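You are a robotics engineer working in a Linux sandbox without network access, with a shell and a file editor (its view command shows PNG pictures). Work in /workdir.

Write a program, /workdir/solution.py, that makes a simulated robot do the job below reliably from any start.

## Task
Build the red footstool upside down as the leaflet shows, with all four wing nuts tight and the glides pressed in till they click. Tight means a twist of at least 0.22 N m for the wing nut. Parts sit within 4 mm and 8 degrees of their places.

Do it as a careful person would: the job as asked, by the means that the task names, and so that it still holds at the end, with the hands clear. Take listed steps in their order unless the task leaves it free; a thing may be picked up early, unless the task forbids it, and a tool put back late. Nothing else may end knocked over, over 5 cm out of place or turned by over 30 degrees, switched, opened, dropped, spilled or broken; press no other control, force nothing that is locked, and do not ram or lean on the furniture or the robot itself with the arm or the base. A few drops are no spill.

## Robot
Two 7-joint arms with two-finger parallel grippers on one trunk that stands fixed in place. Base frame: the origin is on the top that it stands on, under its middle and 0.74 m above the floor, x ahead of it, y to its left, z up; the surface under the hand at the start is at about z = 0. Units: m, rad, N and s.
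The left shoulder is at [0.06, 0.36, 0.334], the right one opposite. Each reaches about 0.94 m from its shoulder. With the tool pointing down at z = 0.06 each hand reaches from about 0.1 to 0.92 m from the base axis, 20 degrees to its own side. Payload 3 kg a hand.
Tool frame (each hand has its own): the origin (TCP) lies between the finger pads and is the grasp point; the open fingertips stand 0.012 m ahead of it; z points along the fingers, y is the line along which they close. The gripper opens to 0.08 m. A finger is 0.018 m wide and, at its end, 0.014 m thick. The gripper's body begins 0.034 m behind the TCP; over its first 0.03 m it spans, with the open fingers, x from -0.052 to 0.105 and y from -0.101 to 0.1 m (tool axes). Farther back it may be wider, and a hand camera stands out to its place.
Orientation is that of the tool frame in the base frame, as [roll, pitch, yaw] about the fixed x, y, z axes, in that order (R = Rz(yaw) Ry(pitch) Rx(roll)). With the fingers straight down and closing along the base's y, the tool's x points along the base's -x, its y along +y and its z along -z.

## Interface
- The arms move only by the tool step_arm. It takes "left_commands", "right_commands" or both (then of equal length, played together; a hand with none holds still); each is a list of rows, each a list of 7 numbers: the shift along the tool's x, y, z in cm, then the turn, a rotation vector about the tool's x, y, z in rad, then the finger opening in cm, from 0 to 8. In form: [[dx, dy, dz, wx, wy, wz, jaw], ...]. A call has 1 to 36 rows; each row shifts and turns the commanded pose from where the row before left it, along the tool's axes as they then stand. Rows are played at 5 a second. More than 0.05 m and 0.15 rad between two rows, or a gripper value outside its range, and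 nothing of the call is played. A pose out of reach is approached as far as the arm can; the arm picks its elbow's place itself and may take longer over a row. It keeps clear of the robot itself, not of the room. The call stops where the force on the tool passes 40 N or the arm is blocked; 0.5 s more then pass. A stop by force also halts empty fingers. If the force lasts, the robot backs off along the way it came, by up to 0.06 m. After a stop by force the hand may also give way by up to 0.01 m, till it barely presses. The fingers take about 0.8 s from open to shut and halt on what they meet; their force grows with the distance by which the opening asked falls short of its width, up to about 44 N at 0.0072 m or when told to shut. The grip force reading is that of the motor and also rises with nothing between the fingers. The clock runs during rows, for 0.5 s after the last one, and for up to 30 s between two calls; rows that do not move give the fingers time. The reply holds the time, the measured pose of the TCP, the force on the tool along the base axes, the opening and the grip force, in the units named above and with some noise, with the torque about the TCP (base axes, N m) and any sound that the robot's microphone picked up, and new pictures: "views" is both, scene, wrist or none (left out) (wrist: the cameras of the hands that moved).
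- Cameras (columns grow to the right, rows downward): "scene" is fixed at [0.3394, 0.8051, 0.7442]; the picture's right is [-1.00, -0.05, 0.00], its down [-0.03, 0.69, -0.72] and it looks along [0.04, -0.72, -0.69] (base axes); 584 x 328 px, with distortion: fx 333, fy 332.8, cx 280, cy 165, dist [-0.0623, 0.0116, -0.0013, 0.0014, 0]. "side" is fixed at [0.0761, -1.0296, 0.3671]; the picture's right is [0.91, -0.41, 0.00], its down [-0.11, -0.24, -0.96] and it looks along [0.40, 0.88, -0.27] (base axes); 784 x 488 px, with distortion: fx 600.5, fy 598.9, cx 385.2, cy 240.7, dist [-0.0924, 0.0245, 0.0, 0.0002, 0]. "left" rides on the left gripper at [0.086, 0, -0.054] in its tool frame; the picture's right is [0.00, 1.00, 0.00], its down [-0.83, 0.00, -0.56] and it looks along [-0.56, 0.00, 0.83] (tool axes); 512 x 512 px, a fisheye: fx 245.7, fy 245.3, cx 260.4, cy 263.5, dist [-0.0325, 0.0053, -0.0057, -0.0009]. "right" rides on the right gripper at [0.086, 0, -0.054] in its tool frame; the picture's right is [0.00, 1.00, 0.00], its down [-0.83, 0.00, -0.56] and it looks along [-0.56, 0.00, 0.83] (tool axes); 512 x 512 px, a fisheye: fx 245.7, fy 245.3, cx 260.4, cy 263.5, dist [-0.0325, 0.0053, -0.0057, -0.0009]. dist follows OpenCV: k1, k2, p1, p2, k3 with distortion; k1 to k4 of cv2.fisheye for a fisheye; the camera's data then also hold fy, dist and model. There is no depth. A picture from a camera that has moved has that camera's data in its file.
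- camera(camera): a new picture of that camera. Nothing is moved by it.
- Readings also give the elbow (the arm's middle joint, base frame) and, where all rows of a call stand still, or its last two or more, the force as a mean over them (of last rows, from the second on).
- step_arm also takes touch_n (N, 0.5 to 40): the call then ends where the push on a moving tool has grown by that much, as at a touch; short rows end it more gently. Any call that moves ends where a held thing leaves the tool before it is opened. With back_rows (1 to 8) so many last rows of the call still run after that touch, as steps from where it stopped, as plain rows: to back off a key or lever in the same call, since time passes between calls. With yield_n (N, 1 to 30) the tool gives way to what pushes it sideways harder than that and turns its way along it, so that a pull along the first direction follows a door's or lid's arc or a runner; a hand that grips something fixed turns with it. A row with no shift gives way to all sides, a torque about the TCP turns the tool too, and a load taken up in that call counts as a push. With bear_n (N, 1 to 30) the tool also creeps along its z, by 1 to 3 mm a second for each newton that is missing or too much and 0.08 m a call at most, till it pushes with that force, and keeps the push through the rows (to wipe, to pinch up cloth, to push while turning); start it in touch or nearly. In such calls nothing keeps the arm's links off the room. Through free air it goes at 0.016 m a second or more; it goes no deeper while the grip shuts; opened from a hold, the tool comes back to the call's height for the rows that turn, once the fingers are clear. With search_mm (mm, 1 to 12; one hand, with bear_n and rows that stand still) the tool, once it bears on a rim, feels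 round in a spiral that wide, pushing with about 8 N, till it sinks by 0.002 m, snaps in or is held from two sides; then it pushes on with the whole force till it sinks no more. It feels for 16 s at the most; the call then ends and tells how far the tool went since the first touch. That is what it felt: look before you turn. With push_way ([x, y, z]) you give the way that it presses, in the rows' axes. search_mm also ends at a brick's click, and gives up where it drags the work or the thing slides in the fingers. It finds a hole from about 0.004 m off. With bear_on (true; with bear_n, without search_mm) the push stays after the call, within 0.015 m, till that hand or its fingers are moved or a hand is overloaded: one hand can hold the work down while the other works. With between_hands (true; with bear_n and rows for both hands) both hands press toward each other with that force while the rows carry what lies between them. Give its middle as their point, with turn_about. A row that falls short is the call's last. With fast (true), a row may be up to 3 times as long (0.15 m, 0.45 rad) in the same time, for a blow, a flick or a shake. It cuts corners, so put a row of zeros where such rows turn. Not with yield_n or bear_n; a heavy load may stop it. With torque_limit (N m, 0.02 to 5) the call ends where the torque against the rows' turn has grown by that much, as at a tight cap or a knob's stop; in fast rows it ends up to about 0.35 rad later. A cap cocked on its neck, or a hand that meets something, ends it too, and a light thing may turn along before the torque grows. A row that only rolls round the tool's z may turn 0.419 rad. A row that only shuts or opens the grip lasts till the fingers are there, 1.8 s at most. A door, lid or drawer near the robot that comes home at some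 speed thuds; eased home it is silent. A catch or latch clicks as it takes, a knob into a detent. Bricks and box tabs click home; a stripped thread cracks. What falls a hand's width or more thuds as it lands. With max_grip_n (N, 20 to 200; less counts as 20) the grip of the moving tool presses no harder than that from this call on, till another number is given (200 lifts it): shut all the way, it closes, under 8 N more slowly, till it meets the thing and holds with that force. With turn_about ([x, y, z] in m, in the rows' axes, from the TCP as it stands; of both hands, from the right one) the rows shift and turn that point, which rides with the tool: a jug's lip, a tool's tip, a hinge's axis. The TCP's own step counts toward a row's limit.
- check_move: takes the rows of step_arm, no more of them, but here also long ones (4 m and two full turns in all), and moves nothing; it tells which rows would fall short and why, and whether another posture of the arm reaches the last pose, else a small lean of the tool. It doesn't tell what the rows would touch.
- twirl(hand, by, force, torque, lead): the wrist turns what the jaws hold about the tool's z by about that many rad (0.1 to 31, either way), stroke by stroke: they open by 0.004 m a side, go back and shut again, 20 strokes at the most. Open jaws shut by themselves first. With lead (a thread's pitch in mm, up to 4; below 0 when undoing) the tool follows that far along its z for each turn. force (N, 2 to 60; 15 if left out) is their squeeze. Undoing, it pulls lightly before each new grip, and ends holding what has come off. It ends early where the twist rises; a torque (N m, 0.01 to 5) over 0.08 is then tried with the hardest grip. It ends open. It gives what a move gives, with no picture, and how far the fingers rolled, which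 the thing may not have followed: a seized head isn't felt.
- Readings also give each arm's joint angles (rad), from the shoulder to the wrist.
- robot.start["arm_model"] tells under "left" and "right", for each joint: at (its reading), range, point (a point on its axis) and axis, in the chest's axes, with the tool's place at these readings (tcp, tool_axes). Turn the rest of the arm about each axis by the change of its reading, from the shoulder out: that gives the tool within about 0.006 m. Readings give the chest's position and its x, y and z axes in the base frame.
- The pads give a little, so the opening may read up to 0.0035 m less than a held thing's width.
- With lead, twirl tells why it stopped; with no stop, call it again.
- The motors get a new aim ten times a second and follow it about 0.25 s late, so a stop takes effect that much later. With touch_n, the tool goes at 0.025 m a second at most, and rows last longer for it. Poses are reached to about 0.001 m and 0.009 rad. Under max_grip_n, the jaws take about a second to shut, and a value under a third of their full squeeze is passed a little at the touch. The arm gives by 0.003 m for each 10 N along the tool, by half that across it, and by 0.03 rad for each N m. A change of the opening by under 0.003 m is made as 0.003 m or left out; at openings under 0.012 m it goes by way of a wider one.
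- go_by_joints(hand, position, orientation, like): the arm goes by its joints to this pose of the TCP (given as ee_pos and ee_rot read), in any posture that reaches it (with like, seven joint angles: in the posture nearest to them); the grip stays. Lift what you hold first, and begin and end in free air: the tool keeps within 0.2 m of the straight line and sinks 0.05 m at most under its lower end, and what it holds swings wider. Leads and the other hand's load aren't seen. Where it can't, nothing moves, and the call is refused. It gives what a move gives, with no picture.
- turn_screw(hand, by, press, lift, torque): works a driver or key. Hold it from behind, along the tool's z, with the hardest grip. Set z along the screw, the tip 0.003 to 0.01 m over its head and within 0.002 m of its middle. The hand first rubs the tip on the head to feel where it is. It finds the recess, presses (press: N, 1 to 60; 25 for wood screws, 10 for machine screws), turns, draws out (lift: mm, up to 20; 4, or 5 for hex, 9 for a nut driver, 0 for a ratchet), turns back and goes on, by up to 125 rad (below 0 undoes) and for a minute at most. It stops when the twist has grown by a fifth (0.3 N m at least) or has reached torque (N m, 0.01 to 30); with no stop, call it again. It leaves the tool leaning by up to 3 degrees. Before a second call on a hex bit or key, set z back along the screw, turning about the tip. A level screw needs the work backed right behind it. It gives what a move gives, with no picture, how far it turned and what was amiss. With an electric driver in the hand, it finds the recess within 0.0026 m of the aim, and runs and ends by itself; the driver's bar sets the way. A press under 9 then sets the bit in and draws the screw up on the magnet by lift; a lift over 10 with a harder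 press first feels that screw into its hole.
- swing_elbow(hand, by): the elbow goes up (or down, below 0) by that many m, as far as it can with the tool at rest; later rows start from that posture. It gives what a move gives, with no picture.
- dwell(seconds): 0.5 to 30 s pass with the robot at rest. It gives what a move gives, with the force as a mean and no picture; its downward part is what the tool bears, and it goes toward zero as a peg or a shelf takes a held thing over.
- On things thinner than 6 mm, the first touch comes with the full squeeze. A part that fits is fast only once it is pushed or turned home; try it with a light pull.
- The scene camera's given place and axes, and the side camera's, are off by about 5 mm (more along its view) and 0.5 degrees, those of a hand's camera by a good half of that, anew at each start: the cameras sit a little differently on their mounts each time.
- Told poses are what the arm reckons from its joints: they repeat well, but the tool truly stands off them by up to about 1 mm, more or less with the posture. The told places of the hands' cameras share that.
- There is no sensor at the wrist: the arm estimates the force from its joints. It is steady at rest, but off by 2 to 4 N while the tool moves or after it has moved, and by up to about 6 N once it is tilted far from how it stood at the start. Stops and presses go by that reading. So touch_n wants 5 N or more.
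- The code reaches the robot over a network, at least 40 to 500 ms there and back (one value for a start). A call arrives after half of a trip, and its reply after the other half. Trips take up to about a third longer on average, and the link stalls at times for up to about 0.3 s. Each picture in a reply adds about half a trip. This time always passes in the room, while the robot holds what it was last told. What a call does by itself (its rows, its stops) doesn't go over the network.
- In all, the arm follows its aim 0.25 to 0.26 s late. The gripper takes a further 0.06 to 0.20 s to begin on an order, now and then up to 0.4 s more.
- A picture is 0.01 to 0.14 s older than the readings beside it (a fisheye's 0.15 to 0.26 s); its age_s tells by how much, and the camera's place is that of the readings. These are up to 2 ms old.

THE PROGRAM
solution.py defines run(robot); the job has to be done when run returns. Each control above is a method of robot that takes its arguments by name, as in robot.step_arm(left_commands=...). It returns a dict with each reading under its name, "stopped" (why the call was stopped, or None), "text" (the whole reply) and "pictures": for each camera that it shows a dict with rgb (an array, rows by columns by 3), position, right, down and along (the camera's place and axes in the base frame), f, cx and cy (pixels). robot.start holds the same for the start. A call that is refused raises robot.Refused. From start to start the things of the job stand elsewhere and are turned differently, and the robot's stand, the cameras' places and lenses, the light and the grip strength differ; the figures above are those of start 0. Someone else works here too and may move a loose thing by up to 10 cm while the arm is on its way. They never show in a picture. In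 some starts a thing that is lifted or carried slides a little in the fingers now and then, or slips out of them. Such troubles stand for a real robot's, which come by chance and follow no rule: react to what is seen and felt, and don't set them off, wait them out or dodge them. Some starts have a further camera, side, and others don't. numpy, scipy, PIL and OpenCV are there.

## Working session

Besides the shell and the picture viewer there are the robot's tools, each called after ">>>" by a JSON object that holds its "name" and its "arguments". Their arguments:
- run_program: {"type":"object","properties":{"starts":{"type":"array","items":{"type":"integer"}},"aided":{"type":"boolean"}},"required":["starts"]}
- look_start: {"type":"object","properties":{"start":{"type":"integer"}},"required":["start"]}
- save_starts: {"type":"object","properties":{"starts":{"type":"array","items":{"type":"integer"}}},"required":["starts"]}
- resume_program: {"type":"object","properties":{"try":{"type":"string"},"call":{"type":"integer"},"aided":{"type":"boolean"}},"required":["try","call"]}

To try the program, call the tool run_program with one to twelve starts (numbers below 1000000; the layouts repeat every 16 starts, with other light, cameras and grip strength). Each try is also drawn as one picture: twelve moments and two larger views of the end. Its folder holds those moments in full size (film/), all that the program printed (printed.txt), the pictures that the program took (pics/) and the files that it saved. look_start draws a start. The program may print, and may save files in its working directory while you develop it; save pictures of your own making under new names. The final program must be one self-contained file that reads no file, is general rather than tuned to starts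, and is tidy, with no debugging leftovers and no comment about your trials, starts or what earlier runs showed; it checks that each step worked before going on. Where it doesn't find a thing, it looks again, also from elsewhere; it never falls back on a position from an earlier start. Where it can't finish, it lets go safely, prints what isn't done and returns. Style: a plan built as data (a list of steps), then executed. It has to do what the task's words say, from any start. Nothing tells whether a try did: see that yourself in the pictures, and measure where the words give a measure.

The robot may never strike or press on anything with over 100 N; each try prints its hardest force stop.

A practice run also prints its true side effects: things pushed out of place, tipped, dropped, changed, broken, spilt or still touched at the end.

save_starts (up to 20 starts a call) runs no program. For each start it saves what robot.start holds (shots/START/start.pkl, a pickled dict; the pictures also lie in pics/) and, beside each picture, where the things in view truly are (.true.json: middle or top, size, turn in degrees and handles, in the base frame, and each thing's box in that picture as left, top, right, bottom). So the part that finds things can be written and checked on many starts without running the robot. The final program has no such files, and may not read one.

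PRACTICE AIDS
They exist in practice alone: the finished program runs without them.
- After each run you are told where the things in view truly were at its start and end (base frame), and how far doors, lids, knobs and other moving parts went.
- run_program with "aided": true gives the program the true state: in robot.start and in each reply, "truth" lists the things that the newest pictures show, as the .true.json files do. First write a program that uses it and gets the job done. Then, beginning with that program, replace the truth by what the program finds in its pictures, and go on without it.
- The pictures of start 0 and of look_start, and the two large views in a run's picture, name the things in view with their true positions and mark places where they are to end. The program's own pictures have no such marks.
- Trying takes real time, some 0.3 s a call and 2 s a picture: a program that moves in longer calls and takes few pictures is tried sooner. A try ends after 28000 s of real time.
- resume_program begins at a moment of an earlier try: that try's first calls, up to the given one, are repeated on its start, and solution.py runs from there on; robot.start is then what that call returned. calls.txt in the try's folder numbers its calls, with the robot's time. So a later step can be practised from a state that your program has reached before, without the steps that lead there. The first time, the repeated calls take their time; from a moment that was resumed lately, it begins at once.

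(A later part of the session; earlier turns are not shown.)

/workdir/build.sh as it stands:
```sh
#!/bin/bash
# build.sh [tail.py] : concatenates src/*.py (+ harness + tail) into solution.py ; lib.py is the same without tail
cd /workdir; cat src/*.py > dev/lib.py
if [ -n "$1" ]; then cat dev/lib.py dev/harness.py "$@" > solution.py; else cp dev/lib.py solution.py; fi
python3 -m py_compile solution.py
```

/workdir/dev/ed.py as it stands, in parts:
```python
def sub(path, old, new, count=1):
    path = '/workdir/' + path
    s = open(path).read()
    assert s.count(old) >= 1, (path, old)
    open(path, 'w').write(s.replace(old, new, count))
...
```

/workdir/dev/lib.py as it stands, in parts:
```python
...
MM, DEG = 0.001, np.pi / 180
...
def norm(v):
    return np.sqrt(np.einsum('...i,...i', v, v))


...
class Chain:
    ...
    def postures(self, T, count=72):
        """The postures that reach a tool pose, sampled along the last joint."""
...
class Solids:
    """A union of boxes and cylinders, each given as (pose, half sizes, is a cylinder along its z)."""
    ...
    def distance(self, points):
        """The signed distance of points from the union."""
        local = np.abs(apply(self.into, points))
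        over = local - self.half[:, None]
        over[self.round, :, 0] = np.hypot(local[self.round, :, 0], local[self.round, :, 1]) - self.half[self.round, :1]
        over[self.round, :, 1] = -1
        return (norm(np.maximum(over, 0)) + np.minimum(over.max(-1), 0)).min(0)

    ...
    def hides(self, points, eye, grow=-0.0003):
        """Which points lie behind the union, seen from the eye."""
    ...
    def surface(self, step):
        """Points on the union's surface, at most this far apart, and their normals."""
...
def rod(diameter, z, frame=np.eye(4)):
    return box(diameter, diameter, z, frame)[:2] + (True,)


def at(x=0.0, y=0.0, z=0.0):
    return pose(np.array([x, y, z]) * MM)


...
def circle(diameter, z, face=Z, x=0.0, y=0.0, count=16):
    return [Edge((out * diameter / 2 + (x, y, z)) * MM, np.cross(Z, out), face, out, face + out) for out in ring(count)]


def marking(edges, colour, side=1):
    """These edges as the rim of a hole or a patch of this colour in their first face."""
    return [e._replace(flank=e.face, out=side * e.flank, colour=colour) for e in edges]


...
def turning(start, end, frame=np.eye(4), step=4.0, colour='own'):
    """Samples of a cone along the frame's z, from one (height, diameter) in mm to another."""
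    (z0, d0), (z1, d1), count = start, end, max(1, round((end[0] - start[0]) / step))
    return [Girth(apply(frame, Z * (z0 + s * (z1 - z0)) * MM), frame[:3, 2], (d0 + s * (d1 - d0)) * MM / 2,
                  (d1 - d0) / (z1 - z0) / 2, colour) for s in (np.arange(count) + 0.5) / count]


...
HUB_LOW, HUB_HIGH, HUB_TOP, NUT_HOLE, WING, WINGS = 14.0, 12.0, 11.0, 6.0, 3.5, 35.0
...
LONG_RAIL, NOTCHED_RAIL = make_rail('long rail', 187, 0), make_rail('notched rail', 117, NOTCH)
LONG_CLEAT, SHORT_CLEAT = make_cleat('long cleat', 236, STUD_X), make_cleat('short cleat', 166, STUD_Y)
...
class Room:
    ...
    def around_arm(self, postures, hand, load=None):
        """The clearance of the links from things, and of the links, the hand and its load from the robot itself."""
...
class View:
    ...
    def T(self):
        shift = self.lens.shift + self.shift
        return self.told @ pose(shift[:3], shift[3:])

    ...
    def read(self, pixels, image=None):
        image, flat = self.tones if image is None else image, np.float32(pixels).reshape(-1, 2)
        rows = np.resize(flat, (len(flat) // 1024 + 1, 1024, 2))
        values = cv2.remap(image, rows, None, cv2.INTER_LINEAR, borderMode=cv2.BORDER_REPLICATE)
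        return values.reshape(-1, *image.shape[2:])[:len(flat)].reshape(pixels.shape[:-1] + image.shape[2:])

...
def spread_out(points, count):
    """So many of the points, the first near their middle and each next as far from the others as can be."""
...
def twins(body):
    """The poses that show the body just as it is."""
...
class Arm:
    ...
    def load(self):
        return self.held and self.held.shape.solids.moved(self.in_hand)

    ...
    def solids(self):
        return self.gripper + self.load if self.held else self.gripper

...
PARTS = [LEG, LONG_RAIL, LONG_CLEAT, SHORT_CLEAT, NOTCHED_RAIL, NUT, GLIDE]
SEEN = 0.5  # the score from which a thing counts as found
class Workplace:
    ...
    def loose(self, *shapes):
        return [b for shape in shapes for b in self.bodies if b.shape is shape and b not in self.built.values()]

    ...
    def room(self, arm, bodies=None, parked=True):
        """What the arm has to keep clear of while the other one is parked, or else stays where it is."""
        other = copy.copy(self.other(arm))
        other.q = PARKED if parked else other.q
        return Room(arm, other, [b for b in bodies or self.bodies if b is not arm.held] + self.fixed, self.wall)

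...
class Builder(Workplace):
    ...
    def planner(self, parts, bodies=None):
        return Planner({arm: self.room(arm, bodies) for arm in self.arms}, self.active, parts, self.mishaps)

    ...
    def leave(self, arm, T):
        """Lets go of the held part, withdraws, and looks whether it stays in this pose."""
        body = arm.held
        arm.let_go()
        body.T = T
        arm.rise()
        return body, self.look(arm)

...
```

>>> {"name": "resume_program", "arguments": {"try": "046_start172", "call": 96}}

```text
start 172: the program ran to its end; ended at 365 s after 61 calls; force stops 0; side effects: none; picture: runs/049_start172/film.png
truly, at the start (base frame, m): padded footstool top middle [0.309, 0.074, 0.069], turned -85.0 degrees; turned leg middle [0.489, 0.183, 0.089], turned -38.0 degrees; turned leg middle [0.139, 0.116, 0.089], turned -174.0 degrees; turned leg middle [0.438, 0.163, 0.02], turned -4.0 degrees; turned leg middle [0.571, 0.365, 0.089], turned 8.0 degrees; long rail middle [0.359, -0.298, 0.024], turned -91.0 degrees; long rail middle [0.456, -0.307, 0.024], turned 56.0 degrees; notched rail middle [0.405, -0.124, 0.024], turned 169.0 degrees; notched rail middle [0.308, -0.238, 0.024], turned -90.0 degrees; long cleat middle [0.255, -0.223, 0.006], turned -90.0 degrees; short cleat middle [0.01, -0.22, 0.006], turned -42.0 degrees; wing nut middle [0.477, 0.483, 0.01], turned 60.0 degrees; wing nut middle [0.341, 0.527, 0.01], turned -155.0 degrees; wing nut middle [0.397, 0.494, 0.01], turned -107.0 degrees; wing nut middle [0.18, 0.387, 0.01], turned -114.0 degrees; floor glide middle [0.251, 0.584, 0.011], turned -63.0 degrees
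truly, at the end (base frame, m): padded footstool top middle [0.309, 0.074, 0.069], turned -85.0 degrees; turned leg middle [0.6, -0.4, 0.089], turned 0.0 degrees; turned leg middle [0.139, 0.116, 0.089], turned -174.0 degrees; turned leg middle [0.438, 0.163, 0.02], turned -4.0 degrees; turned leg middle [0.571, 0.365, 0.089], turned 8.0 degrees; long rail middle [0.359, -0.298, 0.024], turned -91.0 degrees; long rail middle [0.456, -0.307, 0.024], turned 56.0 degrees; notched rail middle [0.405, -0.124, 0.024], turned 169.0 degrees; notched rail middle [0.308, -0.238, 0.024], turned -90.0 degrees; long cleat middle [0.255, -0.223, 0.006], turned -90.0 degrees; short cleat middle [0.611, -0.237, 0.006], turned 31.0 degrees; wing nut middle [0.477, 0.483, 0.01], turned 60.0 degrees; wing nut middle [0.341, 0.527, 0.01], turned -155.0 degrees; wing nut middle [0.397, 0.494, 0.01], turned -107.0 degrees; wing nut middle [0.18, 0.387, 0.01], turned -114.0 degrees; floor glide middle [0.251, 0.584, 0.011], turned -63.0 degrees
cleat [array([0.  , 1.  , 0.  , 0.01])]
cleat [array([-0., -0.,  1., -0.])]
```

```bash
cd /workdir; awk 'length>132 {print FILENAME":"FNR":"length": "$0}' src/*.py; awk 'length>120' src/*.py | wc -l; cat src/00_head.py | head -40
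```

```text
src/20_shapes.py:209:135:             parts.append([apply(T, point), way @ T[:3, :3].T, out @ T[:3, :3].T, rim, np.where(colour == 'own', shape.colour, colour)])
src/25_parts.py:84:137:     edges = circle(HUB_LOW, 0, -Z, count=12) + circle(HUB_HIGH, HUB_TOP, count=12) + marking(circle(NUT_HOLE, HUB_TOP, count=10), 'dark')
src/25_parts.py:98:141:     girths = turning((2, STEM), (STEM_TOP, STEM), step=2.5, colour='any') + turning((STEM_TOP, CAP), (CAP_TOP, CAP), step=2.5, colour='pale')
src/30_room.py:18:136:     BASE = Solids([rod(194, (148, 150)), rod(170, (328, 330)), rod(200, (88, 90), at(-80))]).surface(CELL)[0]  # with the robot's margin
src/30_room.py:102:135:         costs = 0.6 * (1 - self.chain.slack(postures) / 0.5).clip(0) ** 2 + 0.1 * np.abs(postures[:, 2]) + 0.03 * norm(postures - near)
src/30_room.py:185:136:         if norm(places - np.linspace(places[0], places[-1], 15)).max() < 0.16 and places[:, 2].min() > places[[0, -1], 2].min() - 0.035:
src/40_view.py:49:133:         self.hand = Solids([p for p in hand_solids(opening).pieces if p[0][0, 3] < 0.03] + (load.pieces if load else [])).moved(tool)
src/40_view.py:136:133:         keep = (norm(np.cross(way, unit(eye - point))) > 0.3) & ~shape.solids.hides(point + across * 3e-4 * rim[:, None], eye, -4e-4)
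src/45_find.py:116:138:     return spread_out(inside[shape.solids.distance(inside) < -0.001], 50), spread_out(outside[shape.solids.distance(outside) > 0.005], 80)
src/45_find.py:126:134:     (LONG_RAIL, (90, -90, 180)), (NOTCHED_RAIL, (90, -90, 180)), (LONG_CLEAT, (90, -90)), (SHORT_CLEAT, (90, -90)), (NUT, (85, -85)))}
src/45_find.py:128:134: STOCK = {TOP: 1, LEAFLET: 1, PLATE: 1, LEG: 4, LONG_RAIL: 2, BAR: 1, LONG_CLEAT: 1, SHORT_CLEAT: 1, NOTCHED_RAIL: 2, NUT: 4, GLIDE: 4}
src/45_find.py:220:134:               for rest in RESTS[shape] * (body.score < 0.6) for yaw in ((0,) if shape is GLIDE and abs(rest[2, 2]) > 0.99 else ROUND)]
src/50_arm.py:122:140:             if miss > 0.001 or self.chain.slack(followed).min() < 0.03 or room.around_arm(followed, self.gripper, self.load).min() < -0.002:
src/60_plan.py:21:133:         out += [Grasp(inv(rest) @ raised(T, lift * MM), width * MM, cost + depth / 30 + abs(lift - lifts[0]) / 10) for lift in lifts]
src/60_plan.py:111:140:         return np.float32(swings + np.max([planner.guess(pose(site.slide * share) @ T, planner.stout_skyline) for share in (0, 0.5, 1)], 0))
src/60_plan.py:165:143:         cost = 0.6 * tilt + 0.4 * tilt ** 2 + 0.15 * (tools[:, 2, 0] < -0.4) + 3 * np.abs(tools[:, 2, 1]) + 8 * norm(self.levers @ T[:2, :3].T)
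src/60_plan.py:167:136:             cost += np.exp(-(norm(tools[:, :3, 3] - mishap[:3, 3]) / 0.015) ** 2 - ((tools - mishap)[:, :3, :3] ** 2).sum((1, 2)) / 0.3)
src/60_plan.py:190:135:             left = ((taken.min(2) + np.float32(self.costs))[..., None] + leave.cost + doubt * leave.open).reshape(-1, len(leave.sites))
src/70_shop.py:66:133:             if all(arm.swing(station, room) for station in path) or np.less(gap(arm.T, arm.chain.frames(q)[7]), (0.003, 0.03)).all():
src/70_shop.py:110:135:         order = min(itertools.permutations(q for _, _, q in chosen), key=lambda qs: np.abs(np.diff([arm.q, *qs], axis=0)).max(1).sum())
src/70_shop.py:173:138:             seen = seen if seen.score > SEEN else max(seen, self.refit(body, views, 3 * free), key=lambda b: b.score + 0.08 * (b is seen))
src/75_seats.py:26:141: NOTCHED_RAIL_SEATS = [Seat(NOTCHED_RAIL, seat_pose(s * SOCKET_X, 0, RAIL_FOOT, 90), 0.18, (0.0495, 0.0395), (0.025, 0.032)) for s in (-1, 1)]
src/78_rake.py:29:138:         costs = [self.planner.guess(T, self.skyline) + self.planner.costs for T in twins(Body(self.part.shape, shift @ self.part.T))[:12]]
src/80_job.py:10:133:     (LEG, ()), (LONG_RAIL, (90, -90)), (NOTCHED_RAIL, (90, -90)), (LONG_CLEAT, ()), (SHORT_CLEAT, ()), (NUT, ()), (GLIDE, (50, 90)))}
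src/80_job.py:82:137:         """Measures how the part sits in the fingers, where it may have slid and swung if it was carried; tells whether that is known."""
src/80_job.py:214:138:         move = min(filter(None, (planner.best(sites, list) for planner, sites, _ in options)), key=lambda move: move.cost, default=None) \
src/80_job.py:225:134:         gaps = {b: part.shape.solids.distance(apply(inv(part.T) @ b.T, b.shape.cloud)).min() for b in self.loose(*PARTS)} | {part: -1}
src/85_nuts.py:42:135:             poses = [hand_down(foot + Z * height * MM, wings + (half - ahead - k) * DEG, pitch * DEG) for k in range(0, sweep + 1, 12)]
src/85_nuts.py:72:141:                 total = cost + strain + 0.4 * (arm is not self.active) + sum(np.less(gap(first, T), (0.05, 0.3)).all() for T in self.mishaps)
125
"""Builds the red footstool upside down, as its leaflet shows."""
import contextlib
import copy
import itertools
import re
from dataclasses import dataclass, field
from typing import NamedTuple

import cv2
import numpy as np
from scipy import ndimage
from scipy.spatial import cKDTree
from scipy.spatial.transform import Rotation

cv2.setNumThreads(1)
X, Y, Z = np.eye(3)
MM, DEG = 0.001, np.pi / 180
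HANDS = ('left', 'right')


# ---------------------------------------------------------------- poses (4 x 4 matrices)

def pose(place=(0, 0, 0), turn=(0, 0, 0)):
    """The pose with this place and this rotation vector."""
    T = np.eye(4)
    T[:3, :3] = cv2.Rodrigues(np.array(turn, float))[0]
    T[:3, 3] = place
    return T


def turned(axis, angle):
    return pose(turn=axis * angle)


def raised(T, height):
    return pose(Z * height) @ T


def inv(T):
    out = np.zeros_like(T)
```

```bash
cd /workdir; ./build.sh; cp dev/lib.py /tmp/before.py; cat > /tmp/e.py <<'E'
from ed import *
def brk(f, old, new): sub('src/'+f, old, new)
brk('20_shapes.py', "out @ T[:3, :3].T, rim, np.where(colour == 'own', shape.colour, colour)])", "out @ T[:3, :3].T, rim,\n                          np.where(colour == 'own', shape.colour, colour)])")
brk('25_parts.py', "circle(HUB_HIGH, HUB_TOP, count=12) + marking(", "circle(HUB_HIGH, HUB_TOP, count=12) \\\n        + marking(")
brk('25_parts.py', "step=2.5, colour='any') + turning(", "step=2.5, colour='any') \\\n        + turning(")
brk('30_room.py', "    BASE = Solids([rod(194, (148, 150)), rod(170, (328, 330)), rod(200, (88, 90), at(-80))]).surface(CELL)[0]  # with the robot's margin", "    BASE = Solids([rod(194, (148, 150)), rod(170, (328, 330)),  # with the margin that the robot keeps\n                   rod(200, (88, 90), at(-80))]).surface(CELL)[0]")
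brk('30_room.py', "np.abs(postures[:, 2]) + 0.03 * norm(postures - near)", "np.abs(postures[:, 2]) \\\n            + 0.03 * norm(postures - near)")
brk('30_room.py', ".max() < 0.16 and places[:, 2].min() >", ".max() < 0.16 \\\n                and places[:, 2].min() >")
brk('40_view.py', "if p[0][0, 3] < 0.03] + (load.pieces", "if p[0][0, 3] < 0.03]\n                           + (load.pieces")
brk('40_view.py', "> 0.3) & ~shape.solids.hides(", "> 0.3) \\\n            & ~shape.solids.hides(")
brk('45_find.py', "    return spread_out(inside[shape.solids.distance(inside) < -0.001], 50), spread_out(outside[shape.solids.distance(outside) > 0.005], 80)", "    return (spread_out(inside[shape.solids.distance(inside) < -0.001], 50),\n            spread_out(outside[shape.solids.distance(outside) > 0.005], 80))")
brk('45_find.py', "(NOTCHED_RAIL, (90, -90, 180)), (LONG_CLEAT, (90, -90)),", "(NOTCHED_RAIL, (90, -90, 180)),\n    (LONG_CLEAT, (90, -90)),")
brk('45_find.py', "BAR: 1, LONG_CLEAT: 1,", "BAR: 1,\n         LONG_CLEAT: 1,")
brk('45_find.py', "(body.score < 0.6) for yaw in", "(body.score < 0.6)\n              for yaw in")
brk('50_arm.py', ".min() < 0.03 or room.around_arm(", ".min() < 0.03 \\\n                    or room.around_arm(")
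brk('60_plan.py', "abs(lift - lifts[0]) / 10) for lift in lifts]", "abs(lift - lifts[0]) / 10)\n                for lift in lifts]")
brk('60_plan.py', "planner.stout_skyline) for share in (0, 0.5, 1)], 0))", "planner.stout_skyline)\n                                           for share in (0, 0.5, 1)], 0))")
brk('60_plan.py', "3 * np.abs(tools[:, 2, 1]) + 8 * norm(", "3 * np.abs(tools[:, 2, 1]) \\\n            + 8 * norm(")
brk('60_plan.py', "/ 0.015) ** 2 - ((tools - mishap)", "/ 0.015) ** 2\n                           - ((tools - mishap)")
brk('60_plan.py', "[..., None] + leave.cost + doubt", "[..., None]\n                    + leave.cost + doubt")
brk('70_shop.py', "for station in path) or np.less(", "for station in path) \\\n                    or np.less(")
brk('70_shop.py', "for _, _, q in chosen), key=lambda qs", "for _, _, q in chosen),\n                    key=lambda qs")
brk('70_shop.py', "            seen = seen if seen.score > SEEN else max(seen,", "            seen = seen if seen.score > SEEN \\\n                else max(seen,")
brk('75_seats.py', "(0.025, 0.032)) for s in (-1, 1)]", "(0.025, 0.032))\n                      for s in (-1, 1)]")
brk('78_rake.py', "+ self.planner.costs for T in twins(", "+ self.planner.costs\n                 for T in twins(")
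brk('80_job.py', "(NOTCHED_RAIL, (90, -90)), (LONG_CLEAT, ()),", "(NOTCHED_RAIL, (90, -90)),\n    (LONG_CLEAT, ()),")
brk('80_job.py', "Measures how the part sits in the fingers, where it may have slid and swung if it was carried; tells whether that is known.", "Measures how the part sits in the fingers, where it may have slid and swung; tells whether that is known.")
brk('80_job.py', "for planner, sites, _ in options)), key=lambda move", "for planner, sites, _ in options)),\n                   key=lambda move")
brk('80_job.py', ".min() for b in self.loose(*PARTS)} | {part: -1}", ".min()\n                for b in self.loose(*PARTS)} | {part: -1}")
brk('85_nuts.py', "pitch * DEG) for k in range(0, sweep + 1, 12)]", "pitch * DEG)\n                     for k in range(0, sweep + 1, 12)]")
brk('85_nuts.py', "(arm is not self.active) + sum(np.less(", "(arm is not self.active) \\\n                    + sum(np.less(")
E
cd dev; PYTHONPATH=.:$PYTHONPATH python3 /tmp/e.py; cd ..; ./build.sh; python3 - <<'E'
import ast
a=ast.dump(ast.parse(open('/tmp/before.py').read()),indent=1).splitlines(); b=ast.dump(ast.parse(open('/workdir/dev/lib.py').read()),indent=1).splitlines()
print(len(a),len(b),[(x,y) for x,y in zip(a,b) if x!=y])
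E
awk 'length>132 {print FILENAME":"FNR":"length}' src/*.py; python3 -m pyflakes solution.py 2>&1 | head; grep -n "#" solution.py | grep -v "# ------" | sed 's/.*# /# /' | cut -c1-120
```

```text
44066 44066 [("       value=Constant(value='Measures how the part sits in the fingers, where it may have slid and swung if it was carried; tells whether that is known.')),", "       value=Constant(value='Measures how the part sits in the fingers, where it may have slid and swung; tells whether that is known.')),")]
python3.13: No module named pyflakes
# they keep the arm from reaching backwards and from rolling over
# link, centre in its frame, radius
# the left arm mirrors the right
# the camera, and the box behind the fingers
# the robot keeps that far from itself
# and a part that it holds is kept that far from it
# clearances are told up to here
# the arms go no farther back
# with the margin that the robot keeps
# points on the hand, without its fingers
# folded and rolled over
# of the arm and of the tool
# brightness, warmth, redness
# px; the fisheye's picture ends here
# where the table is this bright, white things merge with it
# grey
# where an overexposed picture shows nothing
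# px across the edge for each metre that the point moves
# on its rim it is half in shade and shows little outline, but its stem
# how much wider than a part the fingers are when they take it and when they leave it
# postures that it could not get to
# postures that it has gone through
# how many it has heard
# the commanded pose
# the height from which the tool last came straight down
# the tool's pose in the part's frame
# from the grasp point to the camera
# and those with which the camera passes over a leg
# it is ill seen end on
# a part is looked at from this far above its grasp
# what it costs to set a part down on the way
# the part is moved on from here by that much, as a rake
# which pushes this part
# and leaves it in this pose
# with the arms' feet
# the left hand's place, yaw and pitch
# the score from which a thing counts as found
# the table's y at its ends and x at the wall, till they are seen
# bodies that may be where the missing things are
# where a thing of each shape was last missed
# the places that have been searched since
# bodies that a search has to pass over
# it may have been dragged
# the part is lowered from this far above it,
# meets the stool at these heights,
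# and is let go at one of these
# and the score that makes each needless
# at a pinch it is let go just as it hangs
# a leg hides it
# the jaws turn its wings
# from close by, a neighbour may hide it
# N m as the arm reckons it, well above what is asked for
# N; jaws that shut on the wings with this force stall at about AMPLE
# N m at which a stroke ends
# N m for each degree that a nut turns once it bears
# Ways to take the wings, above the hub or on it: the tool's height (mm) and pitch, and how far the wings lag behind
# the jaws when these are shut and may lag when they are open (degrees).
# the jaws stall
# how much trouble one step may meet
```

```bash
cd /workdir; cat src/85_nuts.py; cat src/75_seats.py; sed -n 1,58p src/50_arm.py
```

```text
# ---------------------------------------------------------------- work with an empty hand: the wing nuts and the glides

TIGHT = 0.37       # N m as the arm reckons it, well above what is asked for
CLUTCH = 27        # N; jaws that shut on the wings with this force stall at about AMPLE
AMPLE = 0.48       # N m at which a stroke ends
STIFFNESS = 0.008  # N m for each degree that a nut turns once it bears
# Ways to take the wings, above the hub or on it: the tool's height (mm) and pitch, and how far the wings lag behind
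# the jaws when these are shut and may lag when they are open (degrees).
BITES = [(25, 0, 0, 54), (18, 0, 27, 54), (19, 10, 25, 51), (19, -10, 25, 51), (20, 20, 23, 45), (21, 30, 21, 39)]


class Chore(NamedTuple):
    """A way to work on a part that has been set in: its cost, the fingers' opening, and the tool's poses."""
    cost: float
    opening: float
    poses: list


def orbit(centre, yaw, pitch):
    """Twelve tool poses that take the shut fingertips clockwise round an upright axis, while the hand sways above them."""
    level, out = hand_down(centre, yaw), []
    for way in apply(turned(Z, 15 * DEG), ring(12)):
        aside = np.sign(way) * (0.009, 0.014, 0) + 0.0098 * way
        out.append(level @ pose(aside, np.cross(Z, aside) / 0.16) @ turned(Y, pitch) @ pose(-0.012 * Z))
    return out


def cranks(foot):
    return [Chore(abs(pitch) / 30, 0, orbit(foot + Z * (0.011 + abs(pitch) * 1e-4), yaw * DEG, pitch * DEG))
            for yaw in range(0, 360, 6) for pitch in (0, 10, 20, -15)]


def strokes(foot, wings, twist):
    """Turns of the hand that drive the wings on from this twist: the jaws shut on them from ahead, and then sweep on."""
    out = []
    for (height, pitch, lag, most), ahead, half, sweep in itertools.product(BITES, range(6, 79, 3), (0, 180), (0, 12, 24, 36)):
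        by_tips = ahead > most
        shut = 0 if by_tips else ahead - lag
        if shut + sweep > 4 and twist + shut * STIFFNESS < AMPLE + 0.2 and not (by_tips and pitch):
            poses = [hand_down(foot + Z * height * MM, wings + (half - ahead - k) * DEG, pitch * DEG)
                     for k in range(0, sweep + 1, 12)]
            short = max(0, AMPLE + 0.05 - twist - (shut + sweep) * STIFFNESS)
            cost = abs(pitch) / 60 + ramp(np.abs(ahead - 30), 15, 30) + 7 * short + by_tips * (2 + ahead / 40)
            out.append(Chore(cost, 0.042, poses))
    return out


def presses(head):
    """Poses in which the lowest edge of the shut fingertips lies on a point."""
    return [Chore(abs(pitch) / 25, 0, [hand_down(head, yaw * DEG, pitch * DEG) @ at(7 * np.sign(pitch), 0, -12)])
            for yaw in range(0, 360, 15) for pitch in (0, 15, -15, 30, -30, 45)]


class Fitter(Builder):
    """Tightens and presses home what has been set in."""

    def prepare(self, chores, seat):
        """Picks a cheap chore on the part in a seat that a hand has room for, and brings that hand above its first pose."""
        rooms, best, touched = {arm: self.room(arm) for arm in self.arms}, (np.inf,), [self.built[seat]]
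        low = [b for b in self.bodies if b.shape is not LEG] + touched
        for chore in sorted(chores, key=lambda c: c.cost):
            if chore.cost + 0.3 > best[0]:
                break
            solids, first, room = hand_solids(chore.opening), chore.poses[0], rooms[self.active]
            if any(room.around_tool(T, solids, touched) < 0.003 for T in chore.poses[::-1]):
                continue
            from_legs = min(room.around_tool(T, solids, low) for T in chore.poses)
            cost = chore.cost + 3 * max(0, 1 - from_legs / 0.012) ** 2 + room.shaft(first, seat.high, solids, touched)
            for arm, room in rooms.items() if cost < best[0] else ():
                strain, q = room.posture(first, seat.high, solids, arm.q)
                total = cost + strain + 0.4 * (arm is not self.active) \
                    + sum(np.less(gap(first, T), (0.05, 0.3)).all() for T in self.mishaps)
                if total < best[0] and room.along(q, [raised(first, seat.high / 2)] + chore.poses, solids) > 0.002:
                    best = total, arm, chore, q
        if len(best) == 1:
            raise NoRoom(f'no hand has room at the {seat.shape.name}')
        _, arm, chore, q = best
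        arm.fingers(chore.opening)
        self.travel(arm, q)
        return arm, chore

    def foot(self, seat):
        """Where a wing nut stands once it is tight."""
        return apply(self.target(seat), Z * (CAUGHT + CLEAT_FOOT + CLEAT_RISE - LOW_STUD) * MM)

    def see_nut(self, seat, views):
        """Fits how far a wing nut is on its stud, and how its wings stand."""
        nut = self.built[seat]
        others, T = [b for b in self.things if b is not nut], self.target(seat)
        T = raised(T, np.clip(nut.T[2, 3], self.foot(seat)[2], T[2, 3]) - T[2, 3])
        seen = max((fit(Body(NUT, T @ turned(Z, a * DEG)), views, others, leeway((0.6, 0.6, 2), (0.5, 0.5, 8)))
                    for a in range(0, 180, 20)), key=lambda b: b.score)
        nut.T, nut.score = seen.T, seen.score

    def close_in(self, arm, seat, poses, foot):
        """Comes down close over poses that were planned for a nut's foot, and gives them for where that is now."""
        views = [self.look(arm)]
        self.see_base(seat, views[0])
        arm.reach(raised(pose(self.foot(seat) - foot) @ poses[0], arm.aim[2, 3] - poses[0][2, 3]))
        arm.feel(raised(pose(self.foot(seat) - foot) @ poses[0], 0.04))
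        views.append(self.look(arm))
        self.see_base(seat, views[1], again=True)
        self.see_nut(seat, views)
        return [pose(self.foot(seat) - foot) @ T for T in poses]

    def draw_back(self, arm, seat):
        """Withdraws from a wing nut, and looks at it on the way."""
        arm.reach(raised(arm.aim, 0.055), 0.05)
        views = [self.look(arm)]
        arm.rise()
        views.append(self.look(arm))
        self.see_top(views)
        self.see_nut(seat, views)

    def spin_down(self, seat):
        """Spins a wing nut down its stud with the fingertips, till it stalls twice at one place."""
        foot = self.foot(seat)
        arm, chore = self.prepare(cranks(foot), seat)
        poses = self.close_in(arm, seat, chore.poses, foot)
        ways = unit(np.array([apply(T, 0.012 * Z) for T in poses]) - self.foot(seat))
        k, stalls = np.abs(ways @ self.built[seat].T[:3, 0]).argmin(), 0
        arm.feel(raised(poses[k], 0.03))
        arm.feel(poses[k])
        for _ in range(10):
            stopped = arm.play([poses[(k + j) % 12] for j in range(1, 5 if stalls else 37)], touch_n=10)['stopped']
            k, stalls = np.argmin([gap(T, arm.aim)[0] for T in poses]) - bool(stopped), stalls + 1 if stopped else 0
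            if stopped:
                arm.move(poses[k], 0.03)
            if stalls == 2:
                self.built[seat].T[2, 3] = self.foot(seat)[2]
                return self.draw_back(arm, seat)
        raise Trouble('the wing nut does not come down')

    @staticmethod
    def twist(arm, T, count):
        """The torque about the upright at this pose, as the mean of so many readings."""
        return np.mean([arm.play([T] * 3)[arm.hand + '_ft_torque'][2] for _ in range(count)])

    def stroke(self, seat, before):
        """Turns a wing nut on by its wings, till it is tight or there is no more room; gives the twist that it took."""
        foot = self.foot(seat)
        arm, chore = self.prepare(strokes(foot, yaw_of(self.built[seat].T), before), seat)
        poses = self.close_in(arm, seat, chore.poses, foot)
        wings = yaw_of(self.built[seat].T)
        arm.feel(poses[0])
        idle, force, twists = self.twist(arm, poses[0], 2), arm.force, [0]
        arm.fingers(0, CLUTCH)
        for T in poses[:1] + [between(A, B, s) for A, B in zip(poses, poses[1:]) for s in (1 / 3, 2 / 3, 1)]:
            twists.append(self.twist(arm, T, 1) - idle)
            if np.mean(twists[-2:]) > AMPLE or norm((arm.force - force)[:2]) > 9:
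                break
            if (0.0055 if T[2, 3] > foot[2] + 0.023 else 0.016) < arm.width < 0.022 and twists[-1] > 0.2:  # the jaws stall
                arm.play([T] * 3, max_grip_n=CLUTCH * np.clip(AMPLE / twists[-1], 1, 1.5))
                break
        loaded = self.twist(arm, T, 4)
        arm.fingers(chore.opening)
        twist = loaded - self.twist(arm, T, 4)
        self.draw_back(arm, seat)
        if wrap(wings - yaw_of(self.built[seat].T) - 60 * DEG, np.pi) < -57 * DEG:
            self.mishaps.append(poses[0])
        return twist

    def tighten(self, seats):
        seat, twist = seats[0], 0
        for attempt in range(9):
            if attempt % 3 == 0 and twist < 0.1:
                self.spin_down(seat)
            twist = self.stroke(seat, max(twist, 0.05))
            if twist > TIGHT:
                return seat
        raise Trouble('the wing nut does not get tight')

    def press(self, seats):
        """Presses a glide with the shut fingertips till it clicks, or else proves to be home at the right height."""
        seat = seats[0] if seats[0] in self.built else self.set_in(seats[:1])
        if seat not in self.clicked:
            head = apply(self.target(seat), Z * GLIDE_TOP * MM)
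            arm, chore = self.prepare(presses(head), seat)
            self.see_base(seat, self.look(arm))
            goal, clicks = pose(apply(self.target(seat), Z * GLIDE_TOP * MM) - head) @ chore.poses[0], arm.clicks
            for force in (30, 36):
                arm.feel(raised(goal, 0.015))
                arm.move(raised(goal, -0.016), 0.006, touch_n=force)
                off = abs(arm.T[2, 3] - goal[2, 3])
                if arm.clicks > clicks or off > 0.003:
                    break
            arm.rise()
            if arm.clicks == clicks and off > 0.003:
                self.lose(self.built.pop(seat))
                raise Trouble('the glide is not in its bore')
        return seat


# ---------------------------------------------------------------- where the parts go

@dataclass(eq=False)
class Seat:
    """A place in the stool: the part that it takes, and its pose on the top or on the part in the base seat."""
    shape: Shape
    T: np.ndarray
    high: float            # the part is lowered from this far above it,
    stages: tuple          # meets the stool at these heights,
    drops: tuple = (0.0,)  # and is let go at one of these
    turns: tuple = (0, 180)
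    base: object = None


def seat_pose(x, y, z, yaw=0):
    return at(x, y, z) @ turned(Z, yaw * DEG)


LEG_FOOT, RAIL_FOOT, CLEAT_FOOT, CLEAT_RISE, CAUGHT = 55.0, 68.0, 104.0, 12.0, 4.0
ANY_TURN = tuple(range(0, 360, 12))
LEG_SEATS = [Seat(LEG, seat_pose(i * SOCKET_X, j * SOCKET_Y, LEG_FOOT, yaw), 0.04, (0.013,), turns=(0,))
             for i, j, yaw in ((-1, -1, 0), (1, -1, 90), (1, 1, 180), (-1, 1, 270))]
LONG_RAIL_SEATS = [Seat(LONG_RAIL, seat_pose(0, s * SOCKET_Y, RAIL_FOOT), 0.18, (0.0495, 0.0395), (0.0, 0.025)) for s in (-1, 1)]
NOTCHED_RAIL_SEATS = [Seat(NOTCHED_RAIL, seat_pose(s * SOCKET_X, 0, RAIL_FOOT, 90), 0.18, (0.0495, 0.0395), (0.025, 0.032))
                      for s in (-1, 1)]
LONG_CLEAT_SEATS = [Seat(LONG_CLEAT, seat_pose(0, 0, CLEAT_FOOT), 0.14, (0.022, 0.0116))]
SHORT_CLEAT_SEATS = [Seat(SHORT_CLEAT, seat_pose(0, 0, CLEAT_FOOT + CLEAT_RISE, 90), 0.13, (0.022,))]
NUT_SEATS = [Seat(NUT, seat_pose(x, y, z - CAUGHT), 0.125, (CAUGHT * MM,), turns=ANY_TURN) for x, y, z in STUDS]
GLIDE_SEATS = [Seat(GLIDE, at(z=LEG_TOP - STEM_TOP), 0.035, (STEM_TOP * MM,), (0.004,), ANY_TURN, leg) for leg in LEG_SEATS]


# ---------------------------------------------------------------- moving an arm

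SPARE, LET_GO = 0.016, 0.008  # how much wider than a part the fingers are when they take it and when they leave it


class Trouble(Exception):
    """Something did not go as planned; the message tells what."""


class NoRoom(Trouble):
    """What was asked for is not possible as things stand; nothing has been moved."""


class Arm:
    """One arm: its readings, what it holds, and its basic moves."""

    def __init__(self, robot, hand):
        self.robot, self.hand, self.chain, self.lens = robot, hand, Chain(robot.start, hand), Lens()
        self.opening, self.held, self.in_hand = 0.08, None, np.eye(4)
        self.barred = []     # postures that it could not get to
        self.trail = []      # postures that it has gone through
        self.clicks = 0      # how many it has heard
        self.note(robot.start)
        self.aim = self.T    # the commanded pose
        self.ceiling = 0.0   # the height from which the tool last came straight down

    def note(self, reply):
        self.q, self.T = np.array(reply[self.hand + '_joint angles']), pose(reply[self.hand + '_ee_pos'])
        self.T[:3, :3] = Rotation.from_euler('xyz', reply[self.hand + '_ee_rot']).as_matrix()
        self.width, self.force = reply[self.hand + '_gripper_width'], np.array(reply[self.hand + '_contact_force'])
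        self.clicks += bool(re.search('heard.*(snap|click)', reply.get('text', '')))
        if self.held:
            self.held.T = self.T @ self.in_hand
        return reply

    @property
    def gripper(self):
        return hand_solids(max(self.width, self.opening))

    @property
    def load(self):
        return self.held and self.held.shape.solids.moved(self.in_hand)

    @property
    def solids(self):
        return self.gripper + self.load if self.held else self.gripper

    @property
    def empty(self):
        return self.width < 0.0015

    def check_hold(self):
        if self.held and self.empty:
            raise Trouble(f'the {self.held.shape.name} slipped out of the fingers')

    def play(self, poses, **options):
```

```bash
cd /workdir; ./build.sh dev/tail.py; tail -3 solution.py
```

```text
def run(robot):
    dev_run(robot)
```

>>> {"name": "run_program", "arguments": {"starts": [200,201,202,203,204,205]}}

```text
start 200: the program ran to its end; ended at 2005 s after 947 calls; force stops 0; side effects: none; picture: runs/050_start200/film.png
truly, at the start (base frame, m): padded footstool top middle [0.339, 0.038, 0.069], turned -92.0 degrees; turned leg middle [0.389, 0.318, 0.096], turned 91.0 degrees; turned leg middle [0.396, 0.501, 0.089], turned 103.0 degrees; turned leg middle [0.547, 0.437, 0.089], turned 151.0 degrees; turned leg middle [0.545, 0.363, 0.089], turned 102.0 degrees; long rail middle [0.409, -0.26, 0.024], turned -79.0 degrees; long rail middle [0.549, 0.002, 0.024], turned -93.0 degrees; notched rail middle [0.481, -0.274, 0.024], turned 87.0 degrees; notched rail middle [0.419, -0.483, 0.024], turned -134.0 degrees; long cleat middle [0.293, -0.27, 0.006], turned 98.0 degrees; short cleat middle [0.142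, -0.161, 0.006], turned -8.0 degrees; wing nut middle [0.225, 0.404, 0.01], turned -92.0 degrees; wing nut middle [0.22, 0.229, 0.01], turned -37.0 degrees; wing nut middle [0.326, 0.53, 0.01], turned -144.0 degrees; wing nut middle [0.191, 0.349, 0.01], turned 54.0 degrees; floor glide middle [0.105, 0.235, 0.011], turned -102.0 degrees
truly, at the end (base frame, m): padded footstool top middle [0.341, 0.045, 0.069], turned -92.0 degrees; turned leg middle [0.271, 0.157, 0.144], turned -93.0 degrees; turned leg middle [0.421, 0.152, 0.144], turned 178.0 degrees; turned leg middle [0.413, -0.067, 0.144], turned 87.0 degrees; turned leg middle [0.263, -0.062, 0.144], turned -2.0 degrees; long rail middle [0.416, 0.043, 0.092], turned -92.0 degrees; long rail middle [0.267, 0.048, 0.092], turned 88.0 degrees; notched rail middle [0.345, 0.155, 0.092], turned 178.0 degrees; notched rail middle [0.337, -0.064, 0.092], turned 178.0 degrees; long cleat middle [0.342, 0.045, 0.11], turned 88.0 degrees; short cleat middle [0.341, 0.045, 0.122], turned 178.0 degrees; wing nut middle [0.344, 0.103, 0.126], turned -77.0 degrees; wing nut middle [0.301, 0.046, 0.138], turned -126.0 degrees; wing nut middle [0.381, 0.043, 0.138], turned 79.0 degrees; wing nut middle [0.339, -0.013, 0.126], turned 88.0 degrees; floor glide middle [0.263, -0.062, 0.233], turned 32.0 degrees
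set the glides into the legs: the glide is not where it was
DONE 544

start 201: the program ran to its end; ended at 2046 s after 1081 calls; force stops 0; side effects: none; picture: runs/050_start201/film.png
truly, at the start (base frame, m): padded footstool top middle [0.381, -0.161, 0.069], turned -87.0 degrees; turned leg middle [0.389, 0.149, 0.096], turned 90.0 degrees; turned leg middle [0.198, -0.119, 0.089], turned 173.0 degrees; turned leg middle [0.555, -0.153, 0.089], turned 100.0 degrees; turned leg middle [0.159, 0.119, 0.089], turned -147.0 degrees; long rail middle [0.247, -0.54, 0.024], turned -11.0 degrees; long rail middle [0.482, -0.433, 0.024], turned -106.0 degrees; notched rail middle [0.372, -0.437, 0.024], turned -102.0 degrees; notched rail middle [0.452, -0.645, 0.024], turned 141.0 degrees; long cleat middle [0.214, -0.441, 0.006], turned -1.0 degrees; short cleat middle [0.12, -0.181, 0.006], turned 79.0 degrees; wing nut middle [0.148, -0.057, 0.01], turned -31.0 degrees; wing nut middle [0.224, -0.017, 0.01], turned -159.0 degrees; wing nut middle [0.45, 0.257, 0.01], turned -57.0 degrees; wing nut middle [0.186, 0.21, 0.01], turned -39.0 degrees; floor glide middle [0.106, 0.21, 0.011], turned -166.0 degrees
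truly, at the end (base frame, m): padded footstool top middle [0.397, -0.133, 0.069], turned -99.0 degrees; turned leg middle [0.339, -0.013, 0.144], turned -98.0 degrees; turned leg middle [0.305, -0.231, 0.144], turned -7.0 degrees; turned leg middle [0.454, -0.253, 0.144], turned 79.0 degrees; turned leg middle [0.487, -0.035, 0.144], turned 171.0 degrees; long rail middle [0.321, -0.122, 0.092], turned 81.0 degrees; long rail middle [0.471, -0.144, 0.092], turned 81.0 degrees; notched rail middle [0.38, -0.24, 0.092], turned -8.0 degrees; notched rail middle [0.413, -0.023, 0.092], turned 172.0 degrees; long cleat middle [0.396, -0.133, 0.11], turned 82.0 degrees; short cleat middle [0.396, -0.133, 0.122], turned -9.0 degrees; wing nut middle [0.405, -0.076, 0.126], turned 163.0 degrees; wing nut middle [0.388, -0.191, 0.126], turned 4.0 degrees; wing nut middle [0.357, -0.127, 0.138], turned -9.0 degrees; wing nut middle [0.436, -0.139, 0.138], turned 105.0 degrees; floor glide middle [0.305, -0.231, 0.233], turned -59.0 degrees
slide the long rails into the slots: the long rail slipped out of the fingers
tighten the wing nuts: the wing nut does not get tight
DONE 477

start 202: the program ran to its end; ended at 2030 s after 977 calls; force stops 0; side effects: none; picture: runs/050_start202/film.png
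truly, at the start (base frame, m): padded footstool top middle [0.347, -0.175, 0.069], turned -94.0 degrees; turned leg middle [0.537, -0.066, 0.089], turned 84.0 degrees; turned leg middle [0.516, -0.183, 0.089], turned -24.0 degrees; turned leg middle [0.672, 0.13, 0.089], turned 162.0 degrees; turned leg middle [0.16, -0.024, 0.089], turned -2.0 degrees; long rail middle [0.428, -0.5, 0.024], turned -93.0 degrees; long rail middle [0.528, -0.513, 0.024], turned -102.0 degrees; notched rail middle [0.365, -0.434, 0.024], turned -91.0 degrees; notched rail middle [0.245, -0.41, 0.024], turned -101.0 degrees; long cleat middle [0.29, -0.601, 0.006], turned 106.0 degrees; short cleat middle [0.19, -0.291, 0.006], turned 95.0 degrees; wing nut middle [0.443, 0.286, 0.01], turned 83.0 degrees; wing nut middle [0.228, 0.036, 0.01], turned -175.0 degrees; wing nut middle [0.162, 0.049, 0.01], turned 67.0 degrees; floor glide middle [0.055, 0.067, 0.011], turned -90.0 degrees; floor glide middle [0.418, 0.336, 0.011], turned -73.0 degrees
truly, at the end (base frame, m): padded footstool top middle [0.349, -0.172, 0.069], turned -94.0 degrees; turned leg middle [0.281, -0.057, 0.144], turned -94.0 degrees; turned leg middle [0.431, -0.068, 0.144], turned 175.0 degrees; turned leg middle [0.265, -0.278, 0.144], turned -4.0 degrees; turned leg middle [0.415, -0.287, 0.144], turned 86.0 degrees; long rail middle [0.273, -0.167, 0.092], turned 86.0 degrees; long rail middle [0.423, -0.178, 0.092], turned 86.0 degrees; notched rail middle [0.357, -0.062, 0.092], turned -4.0 degrees; notched rail middle [0.341, -0.282, 0.092], turned -4.0 degrees; long cleat middle [0.35, -0.173, 0.11], turned -94.0 degrees; short cleat middle [0.348, -0.172, 0.122], turned -4.0 degrees; wing nut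 middle [0.345, -0.23, 0.126], turned -152.0 degrees; wing nut middle [0.353, -0.115, 0.126], turned 87.0 degrees; wing nut middle [0.389, -0.175, 0.138], turned 27.0 degrees; wing nut middle [0.309, -0.17, 0.138], turned -109.0 degrees; floor glide middle [0.265, -0.278, 0.233], turned -122.0 degrees
lay the short cleat over its studs: the short cleat is not where it was
DONE 593

start 203: the program ran to its end; ended at 1713 s after 912 calls; force stops 0; side effects: none; picture: runs/050_start203/film.png
truly, at the start (base frame, m): padded footstool top middle [0.364, 0.016, 0.069], turned -90.0 degrees; turned leg middle [0.088, 0.201, 0.089], turned -160.0 degrees; turned leg middle [0.522, 0.178, 0.089], turned -85.0 degrees; turned leg middle [0.209, 0.08, 0.089], turned -92.0 degrees; turned leg middle [0.409, 0.447, 0.089], turned 115.0 degrees; long rail middle [0.397, -0.263, 0.024], turned -110.0 degrees; long rail middle [0.565, -0.281, 0.024], turned 164.0 degrees; notched rail middle [0.097, -0.155, 0.024], turned 102.0 degrees; notched rail middle [0.406, -0.418, 0.024], turned 4.0 degrees; long cleat middle [0.311, -0.298, 0.006], turned -88.0 degrees; short cleat middle [0.191, -0.163, 0.006], turned -109.0 degrees; wing nut middle [0.443, 0.195, 0.01], turned -9.0 degrees; wing nut middle [0.226, -0.013, 0.01], turned -76.0 degrees; wing nut middle [0.179, 0.296, 0.01], turned 34.0 degrees; wing nut middle [0.227, 0.38, 0.01], turned 167.0 degrees; floor glide middle [0.289, 0.463, 0.011], turned 146.0 degrees
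truly, at the end (base frame, m): padded footstool top middle [0.358, 0.002, 0.069], turned -93.0 degrees; turned leg middle [0.289, 0.116, 0.144], turned -94.0 degrees; turned leg middle [0.439, 0.109, 0.144], turned 178.0 degrees; turned leg middle [0.429, -0.11, 0.144], turned 87.0 degrees; turned leg middle [0.279, -0.104, 0.144], turned -2.0 degrees; long rail middle [0.434, 0.0, 0.092], turned 87.0 degrees; long rail middle [0.283, 0.006, 0.092], turned 88.0 degrees; notched rail middle [0.353, -0.107, 0.092], turned -3.0 degrees; notched rail middle [0.363, 0.111, 0.092], turned 177.0 degrees; long cleat middle [0.358, 0.002, 0.11], turned 87.0 degrees; short cleat middle [0.359, 0.003, 0.122], turned -3.0 degrees; wing nut middle [0.398, 0.0, 0.138], turned -153.0 degrees; wing nut middle [0.355, -0.056, 0.126], turned 176.0 degrees; wing nut middle [0.318, 0.004, 0.138], turned -39.0 degrees; wing nut middle [0.361, 0.06, 0.126], turned -86.0 degrees; floor glide middle [0.279, -0.104, 0.233], turned -55.0 degrees
set the legs into the sockets, slots inward: the left hand met something
lay the long cleat over its studs: the long cleat slipped out of the fingers
DONE 551

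start 204: the program ran to its end; ended at 3263 s after 1397 calls; force stops 0; side effects: none; picture: runs/050_start204/film.png
truly, at the start (base frame, m): padded footstool top middle [0.309, 0.074, 0.069], turned -85.0 degrees; turned leg middle [0.489, 0.183, 0.089], turned -38.0 degrees; turned leg middle [0.139, 0.116, 0.089], turned -174.0 degrees; turned leg middle [0.438, 0.163, 0.02], turned -4.0 degrees; turned leg middle [0.571, 0.365, 0.089], turned 8.0 degrees; long rail middle [0.359, -0.298, 0.024], turned -91.0 degrees; long rail middle [0.456, -0.307, 0.024], turned 56.0 degrees; notched rail middle [0.405, -0.124, 0.024], turned 169.0 degrees; notched rail middle [0.308, -0.238, 0.024], turned -89.0 degrees; long cleat middle [0.255, -0.223, 0.006], turned -90.0 degrees; short cleat middle [0.01, -0.22, 0.006], turned -42.0 degrees; wing nut middle [0.477, 0.484, 0.01], turned 60.0 degrees; wing nut middle [0.341, 0.527, 0.01], turned -155.0 degrees; wing nut middle [0.397, 0.494, 0.01], turned -107.0 degrees; wing nut middle [0.18, 0.387, 0.01], turned -114.0 degrees; floor glide middle [0.251, 0.584, 0.011], turned -63.0 degrees
truly, at the end (base frame, m): padded footstool top middle [0.315, 0.058, 0.069], turned -89.0 degrees; turned leg middle [0.241, -0.052, 0.144], turned 0.0 degrees; turned leg middle [0.238, 0.168, 0.144], turned -90.0 degrees; turned leg middle [0.388, 0.169, 0.144], turned -179.0 degrees; turned leg middle [0.391, -0.05, 0.144], turned 91.0 degrees; long rail middle [0.39, 0.06, 0.092], turned 91.0 degrees; long rail middle [0.24, 0.058, 0.092], turned 91.0 degrees; notched rail middle [0.313, 0.168, 0.092], turned 1.0 degrees; notched rail middle [0.316, -0.051, 0.092], turned 1.0 degrees; long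 cleat middle [0.314, 0.059, 0.11], turned 91.0 degrees; short cleat middle [0.315, 0.059, 0.122], turned 1.0 degrees; wing nut middle [0.315, 0.0, 0.126], turned 160.0 degrees; wing nut middle [0.355, 0.059, 0.138], turned 5.0 degrees; wing nut middle [0.275, 0.058, 0.138], turned 57.0 degrees; wing nut middle [0.314, 0.116, 0.126], turned -77.0 degrees; floor glide middle [0.241, -0.052, 0.233], turned -144.0 degrees
move parts that would get shut in: the short cleat did not sit in the fingers as it should
move parts that would get shut in: the left arm finds no free path
move parts that would get shut in: the short cleat is not where it was
move parts that would get shut in: the right arm finds no free path
start the wing nuts on the studs: the wing nut is not where it was
DONE 915

start 205: the program ran to its end; ended at 1936 s after 945 calls; force stops 0; side effects: none; picture: runs/050_start205/film.png
truly, at the start (base frame, m): padded footstool top middle [0.358, -0.149, 0.069], turned -92.0 degrees; turned leg middle [0.151, -0.189, 0.089], turned -51.0 degrees; turned leg middle [0.32, 0.327, 0.089], turned 145.0 degrees; turned leg middle [0.562, 0.156, 0.089], turned -174.0 degrees; turned leg middle [0.534, 0.242, 0.089], turned 168.0 degrees; long rail middle [0.445, -0.451, 0.024], turned -80.0 degrees; long rail middle [0.515, -0.502, 0.024], turned 92.0 degrees; notched rail middle [0.384, -0.404, 0.024], turned -96.0 degrees; notched rail middle [0.339, -0.687, 0.024], turned -143.0 degrees; long cleat middle [0.291, -0.602, 0.006], turned 0.0 degrees; short cleat middle [0.184, -0.456, 0.006], turned -36.0 degrees; wing nut middle [0.522, -0.064, 0.01], turned -167.0 degrees; wing nut middle [0.024, 0.143, 0.01], turned -29.0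 degrees; wing nut middle [0.278, 0.265, 0.01], turned -152.0 degrees; wing nut middle [0.395, 0.233, 0.01], turned 56.0 degrees; floor glide middle [0.115, -0.092, 0.011], turned 138.0 degrees
truly, at the end (base frame, m): padded footstool top middle [0.339, -0.144, 0.069], turned -90.0 degrees; turned leg middle [0.263, -0.254, 0.144], turned 0.0 degrees; turned leg middle [0.264, -0.033, 0.144], turned -91.0 degrees; turned leg middle [0.414, -0.034, 0.144], turned 179.0 degrees; turned leg middle [0.414, -0.254, 0.144], turned 91.0 degrees; long rail middle [0.264, -0.143, 0.092], turned 90.0 degrees; long rail middle [0.413, -0.144, 0.092], turned -90.0 degrees; notched rail middle [0.338, -0.254, 0.092], turned -180.0 degrees; notched rail middle [0.339, -0.034, 0.092], turned 180.0 degrees; long cleat middle [0.339, -0.143, 0.11], turned 90.0 degrees; short cleat middle [0.339, -0.144, 0.122], turned 0.0 degrees; wing nut middle [0.338, -0.202, 0.126], turned 180.0 degrees; wing nut middle [0.299, -0.143, 0.138], turned -113.0 degrees; wing nut middle [0.339, -0.086, 0.126], turned -140.0 degrees; wing nut middle [0.379, -0.144, 0.138], turned -89.0 degrees; floor glide middle [0.414, -0.034, 0.233], turned -72.0 degrees
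set the legs into the sockets, slots inward: the leg slipped out of the fingers
lay the long cleat over its studs: the long cleat is not where it was
start the wing nuts on the studs: the right arm finds no free path
DONE 523
```

```bash
cd /workdir; for r in runs/050_start20*; do echo "== $r: clicks $(grep -ciE 'heard.*(snap|click)' $r/log.txt) cracks $(grep -ci 'crack' $r/log.txt) thuds $(grep -ci thud $r/log.txt)"; grep -E "^-- stroke|== saved s10" $r/log.txt | sed -E 's/-- stroke from ([-0-9.]+) to ([-0-9.]+), wings advanced ([-0-9]+)/\2(\3)/; s/== saved.*/|/' | tr '\n' ' '; echo; done; ls runs/050_start201 | grep -v pkl
```

```text
== runs/050_start200: clicks 4 cracks 0 thuds 0
0.39(51) | 0.33(47) 0.53(2) | 0.20(33) 0.34(5) 0.62(3) | 0.28(23) 0.52(7) | 
== runs/050_start201: clicks 4 cracks 0 thuds 0
0.31(62) 0.49(8) | 0.38(26) | -0.03(20) 0.12(17) 0.12(-1) 0.04(5) 0.26(5) 0.31(4) 0.25(9) 0.20(2) 0.30(4) 0.28(1) 0.76(5) | 0.40(29) | 
== runs/050_start202: clicks 4 cracks 0 thuds 0
0.42(40) | 0.29(31) 0.45(17) | 0.43(45) | 0.24(29) 0.25(6) 0.59(3) | 
== runs/050_start203: clicks 4 cracks 0 thuds 0
0.40(43) | 0.46(42) | 0.35(61) 0.29(8) 0.28(1) 0.40(10) | 0.52(52) | 
== runs/050_start204: clicks 4 cracks 0 thuds 0
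-0.01(9) 0.32(46) 0.66(9) | 0.69(35) | 0.56(45) | 0.15(8) 0.17(13) 0.25(7) 0.21(2) 0.18(2) 0.20(7) 0.38(8) | 
== runs/050_start205: clicks 4 cracks 0 thuds 1
0.50(57) | 0.02(5) 0.13(5) 0.63(43) | 0.64(49) | 0.48(38) | 
calls.txt
film
film.png
log.txt
pics
printed.txt
solution.py
```

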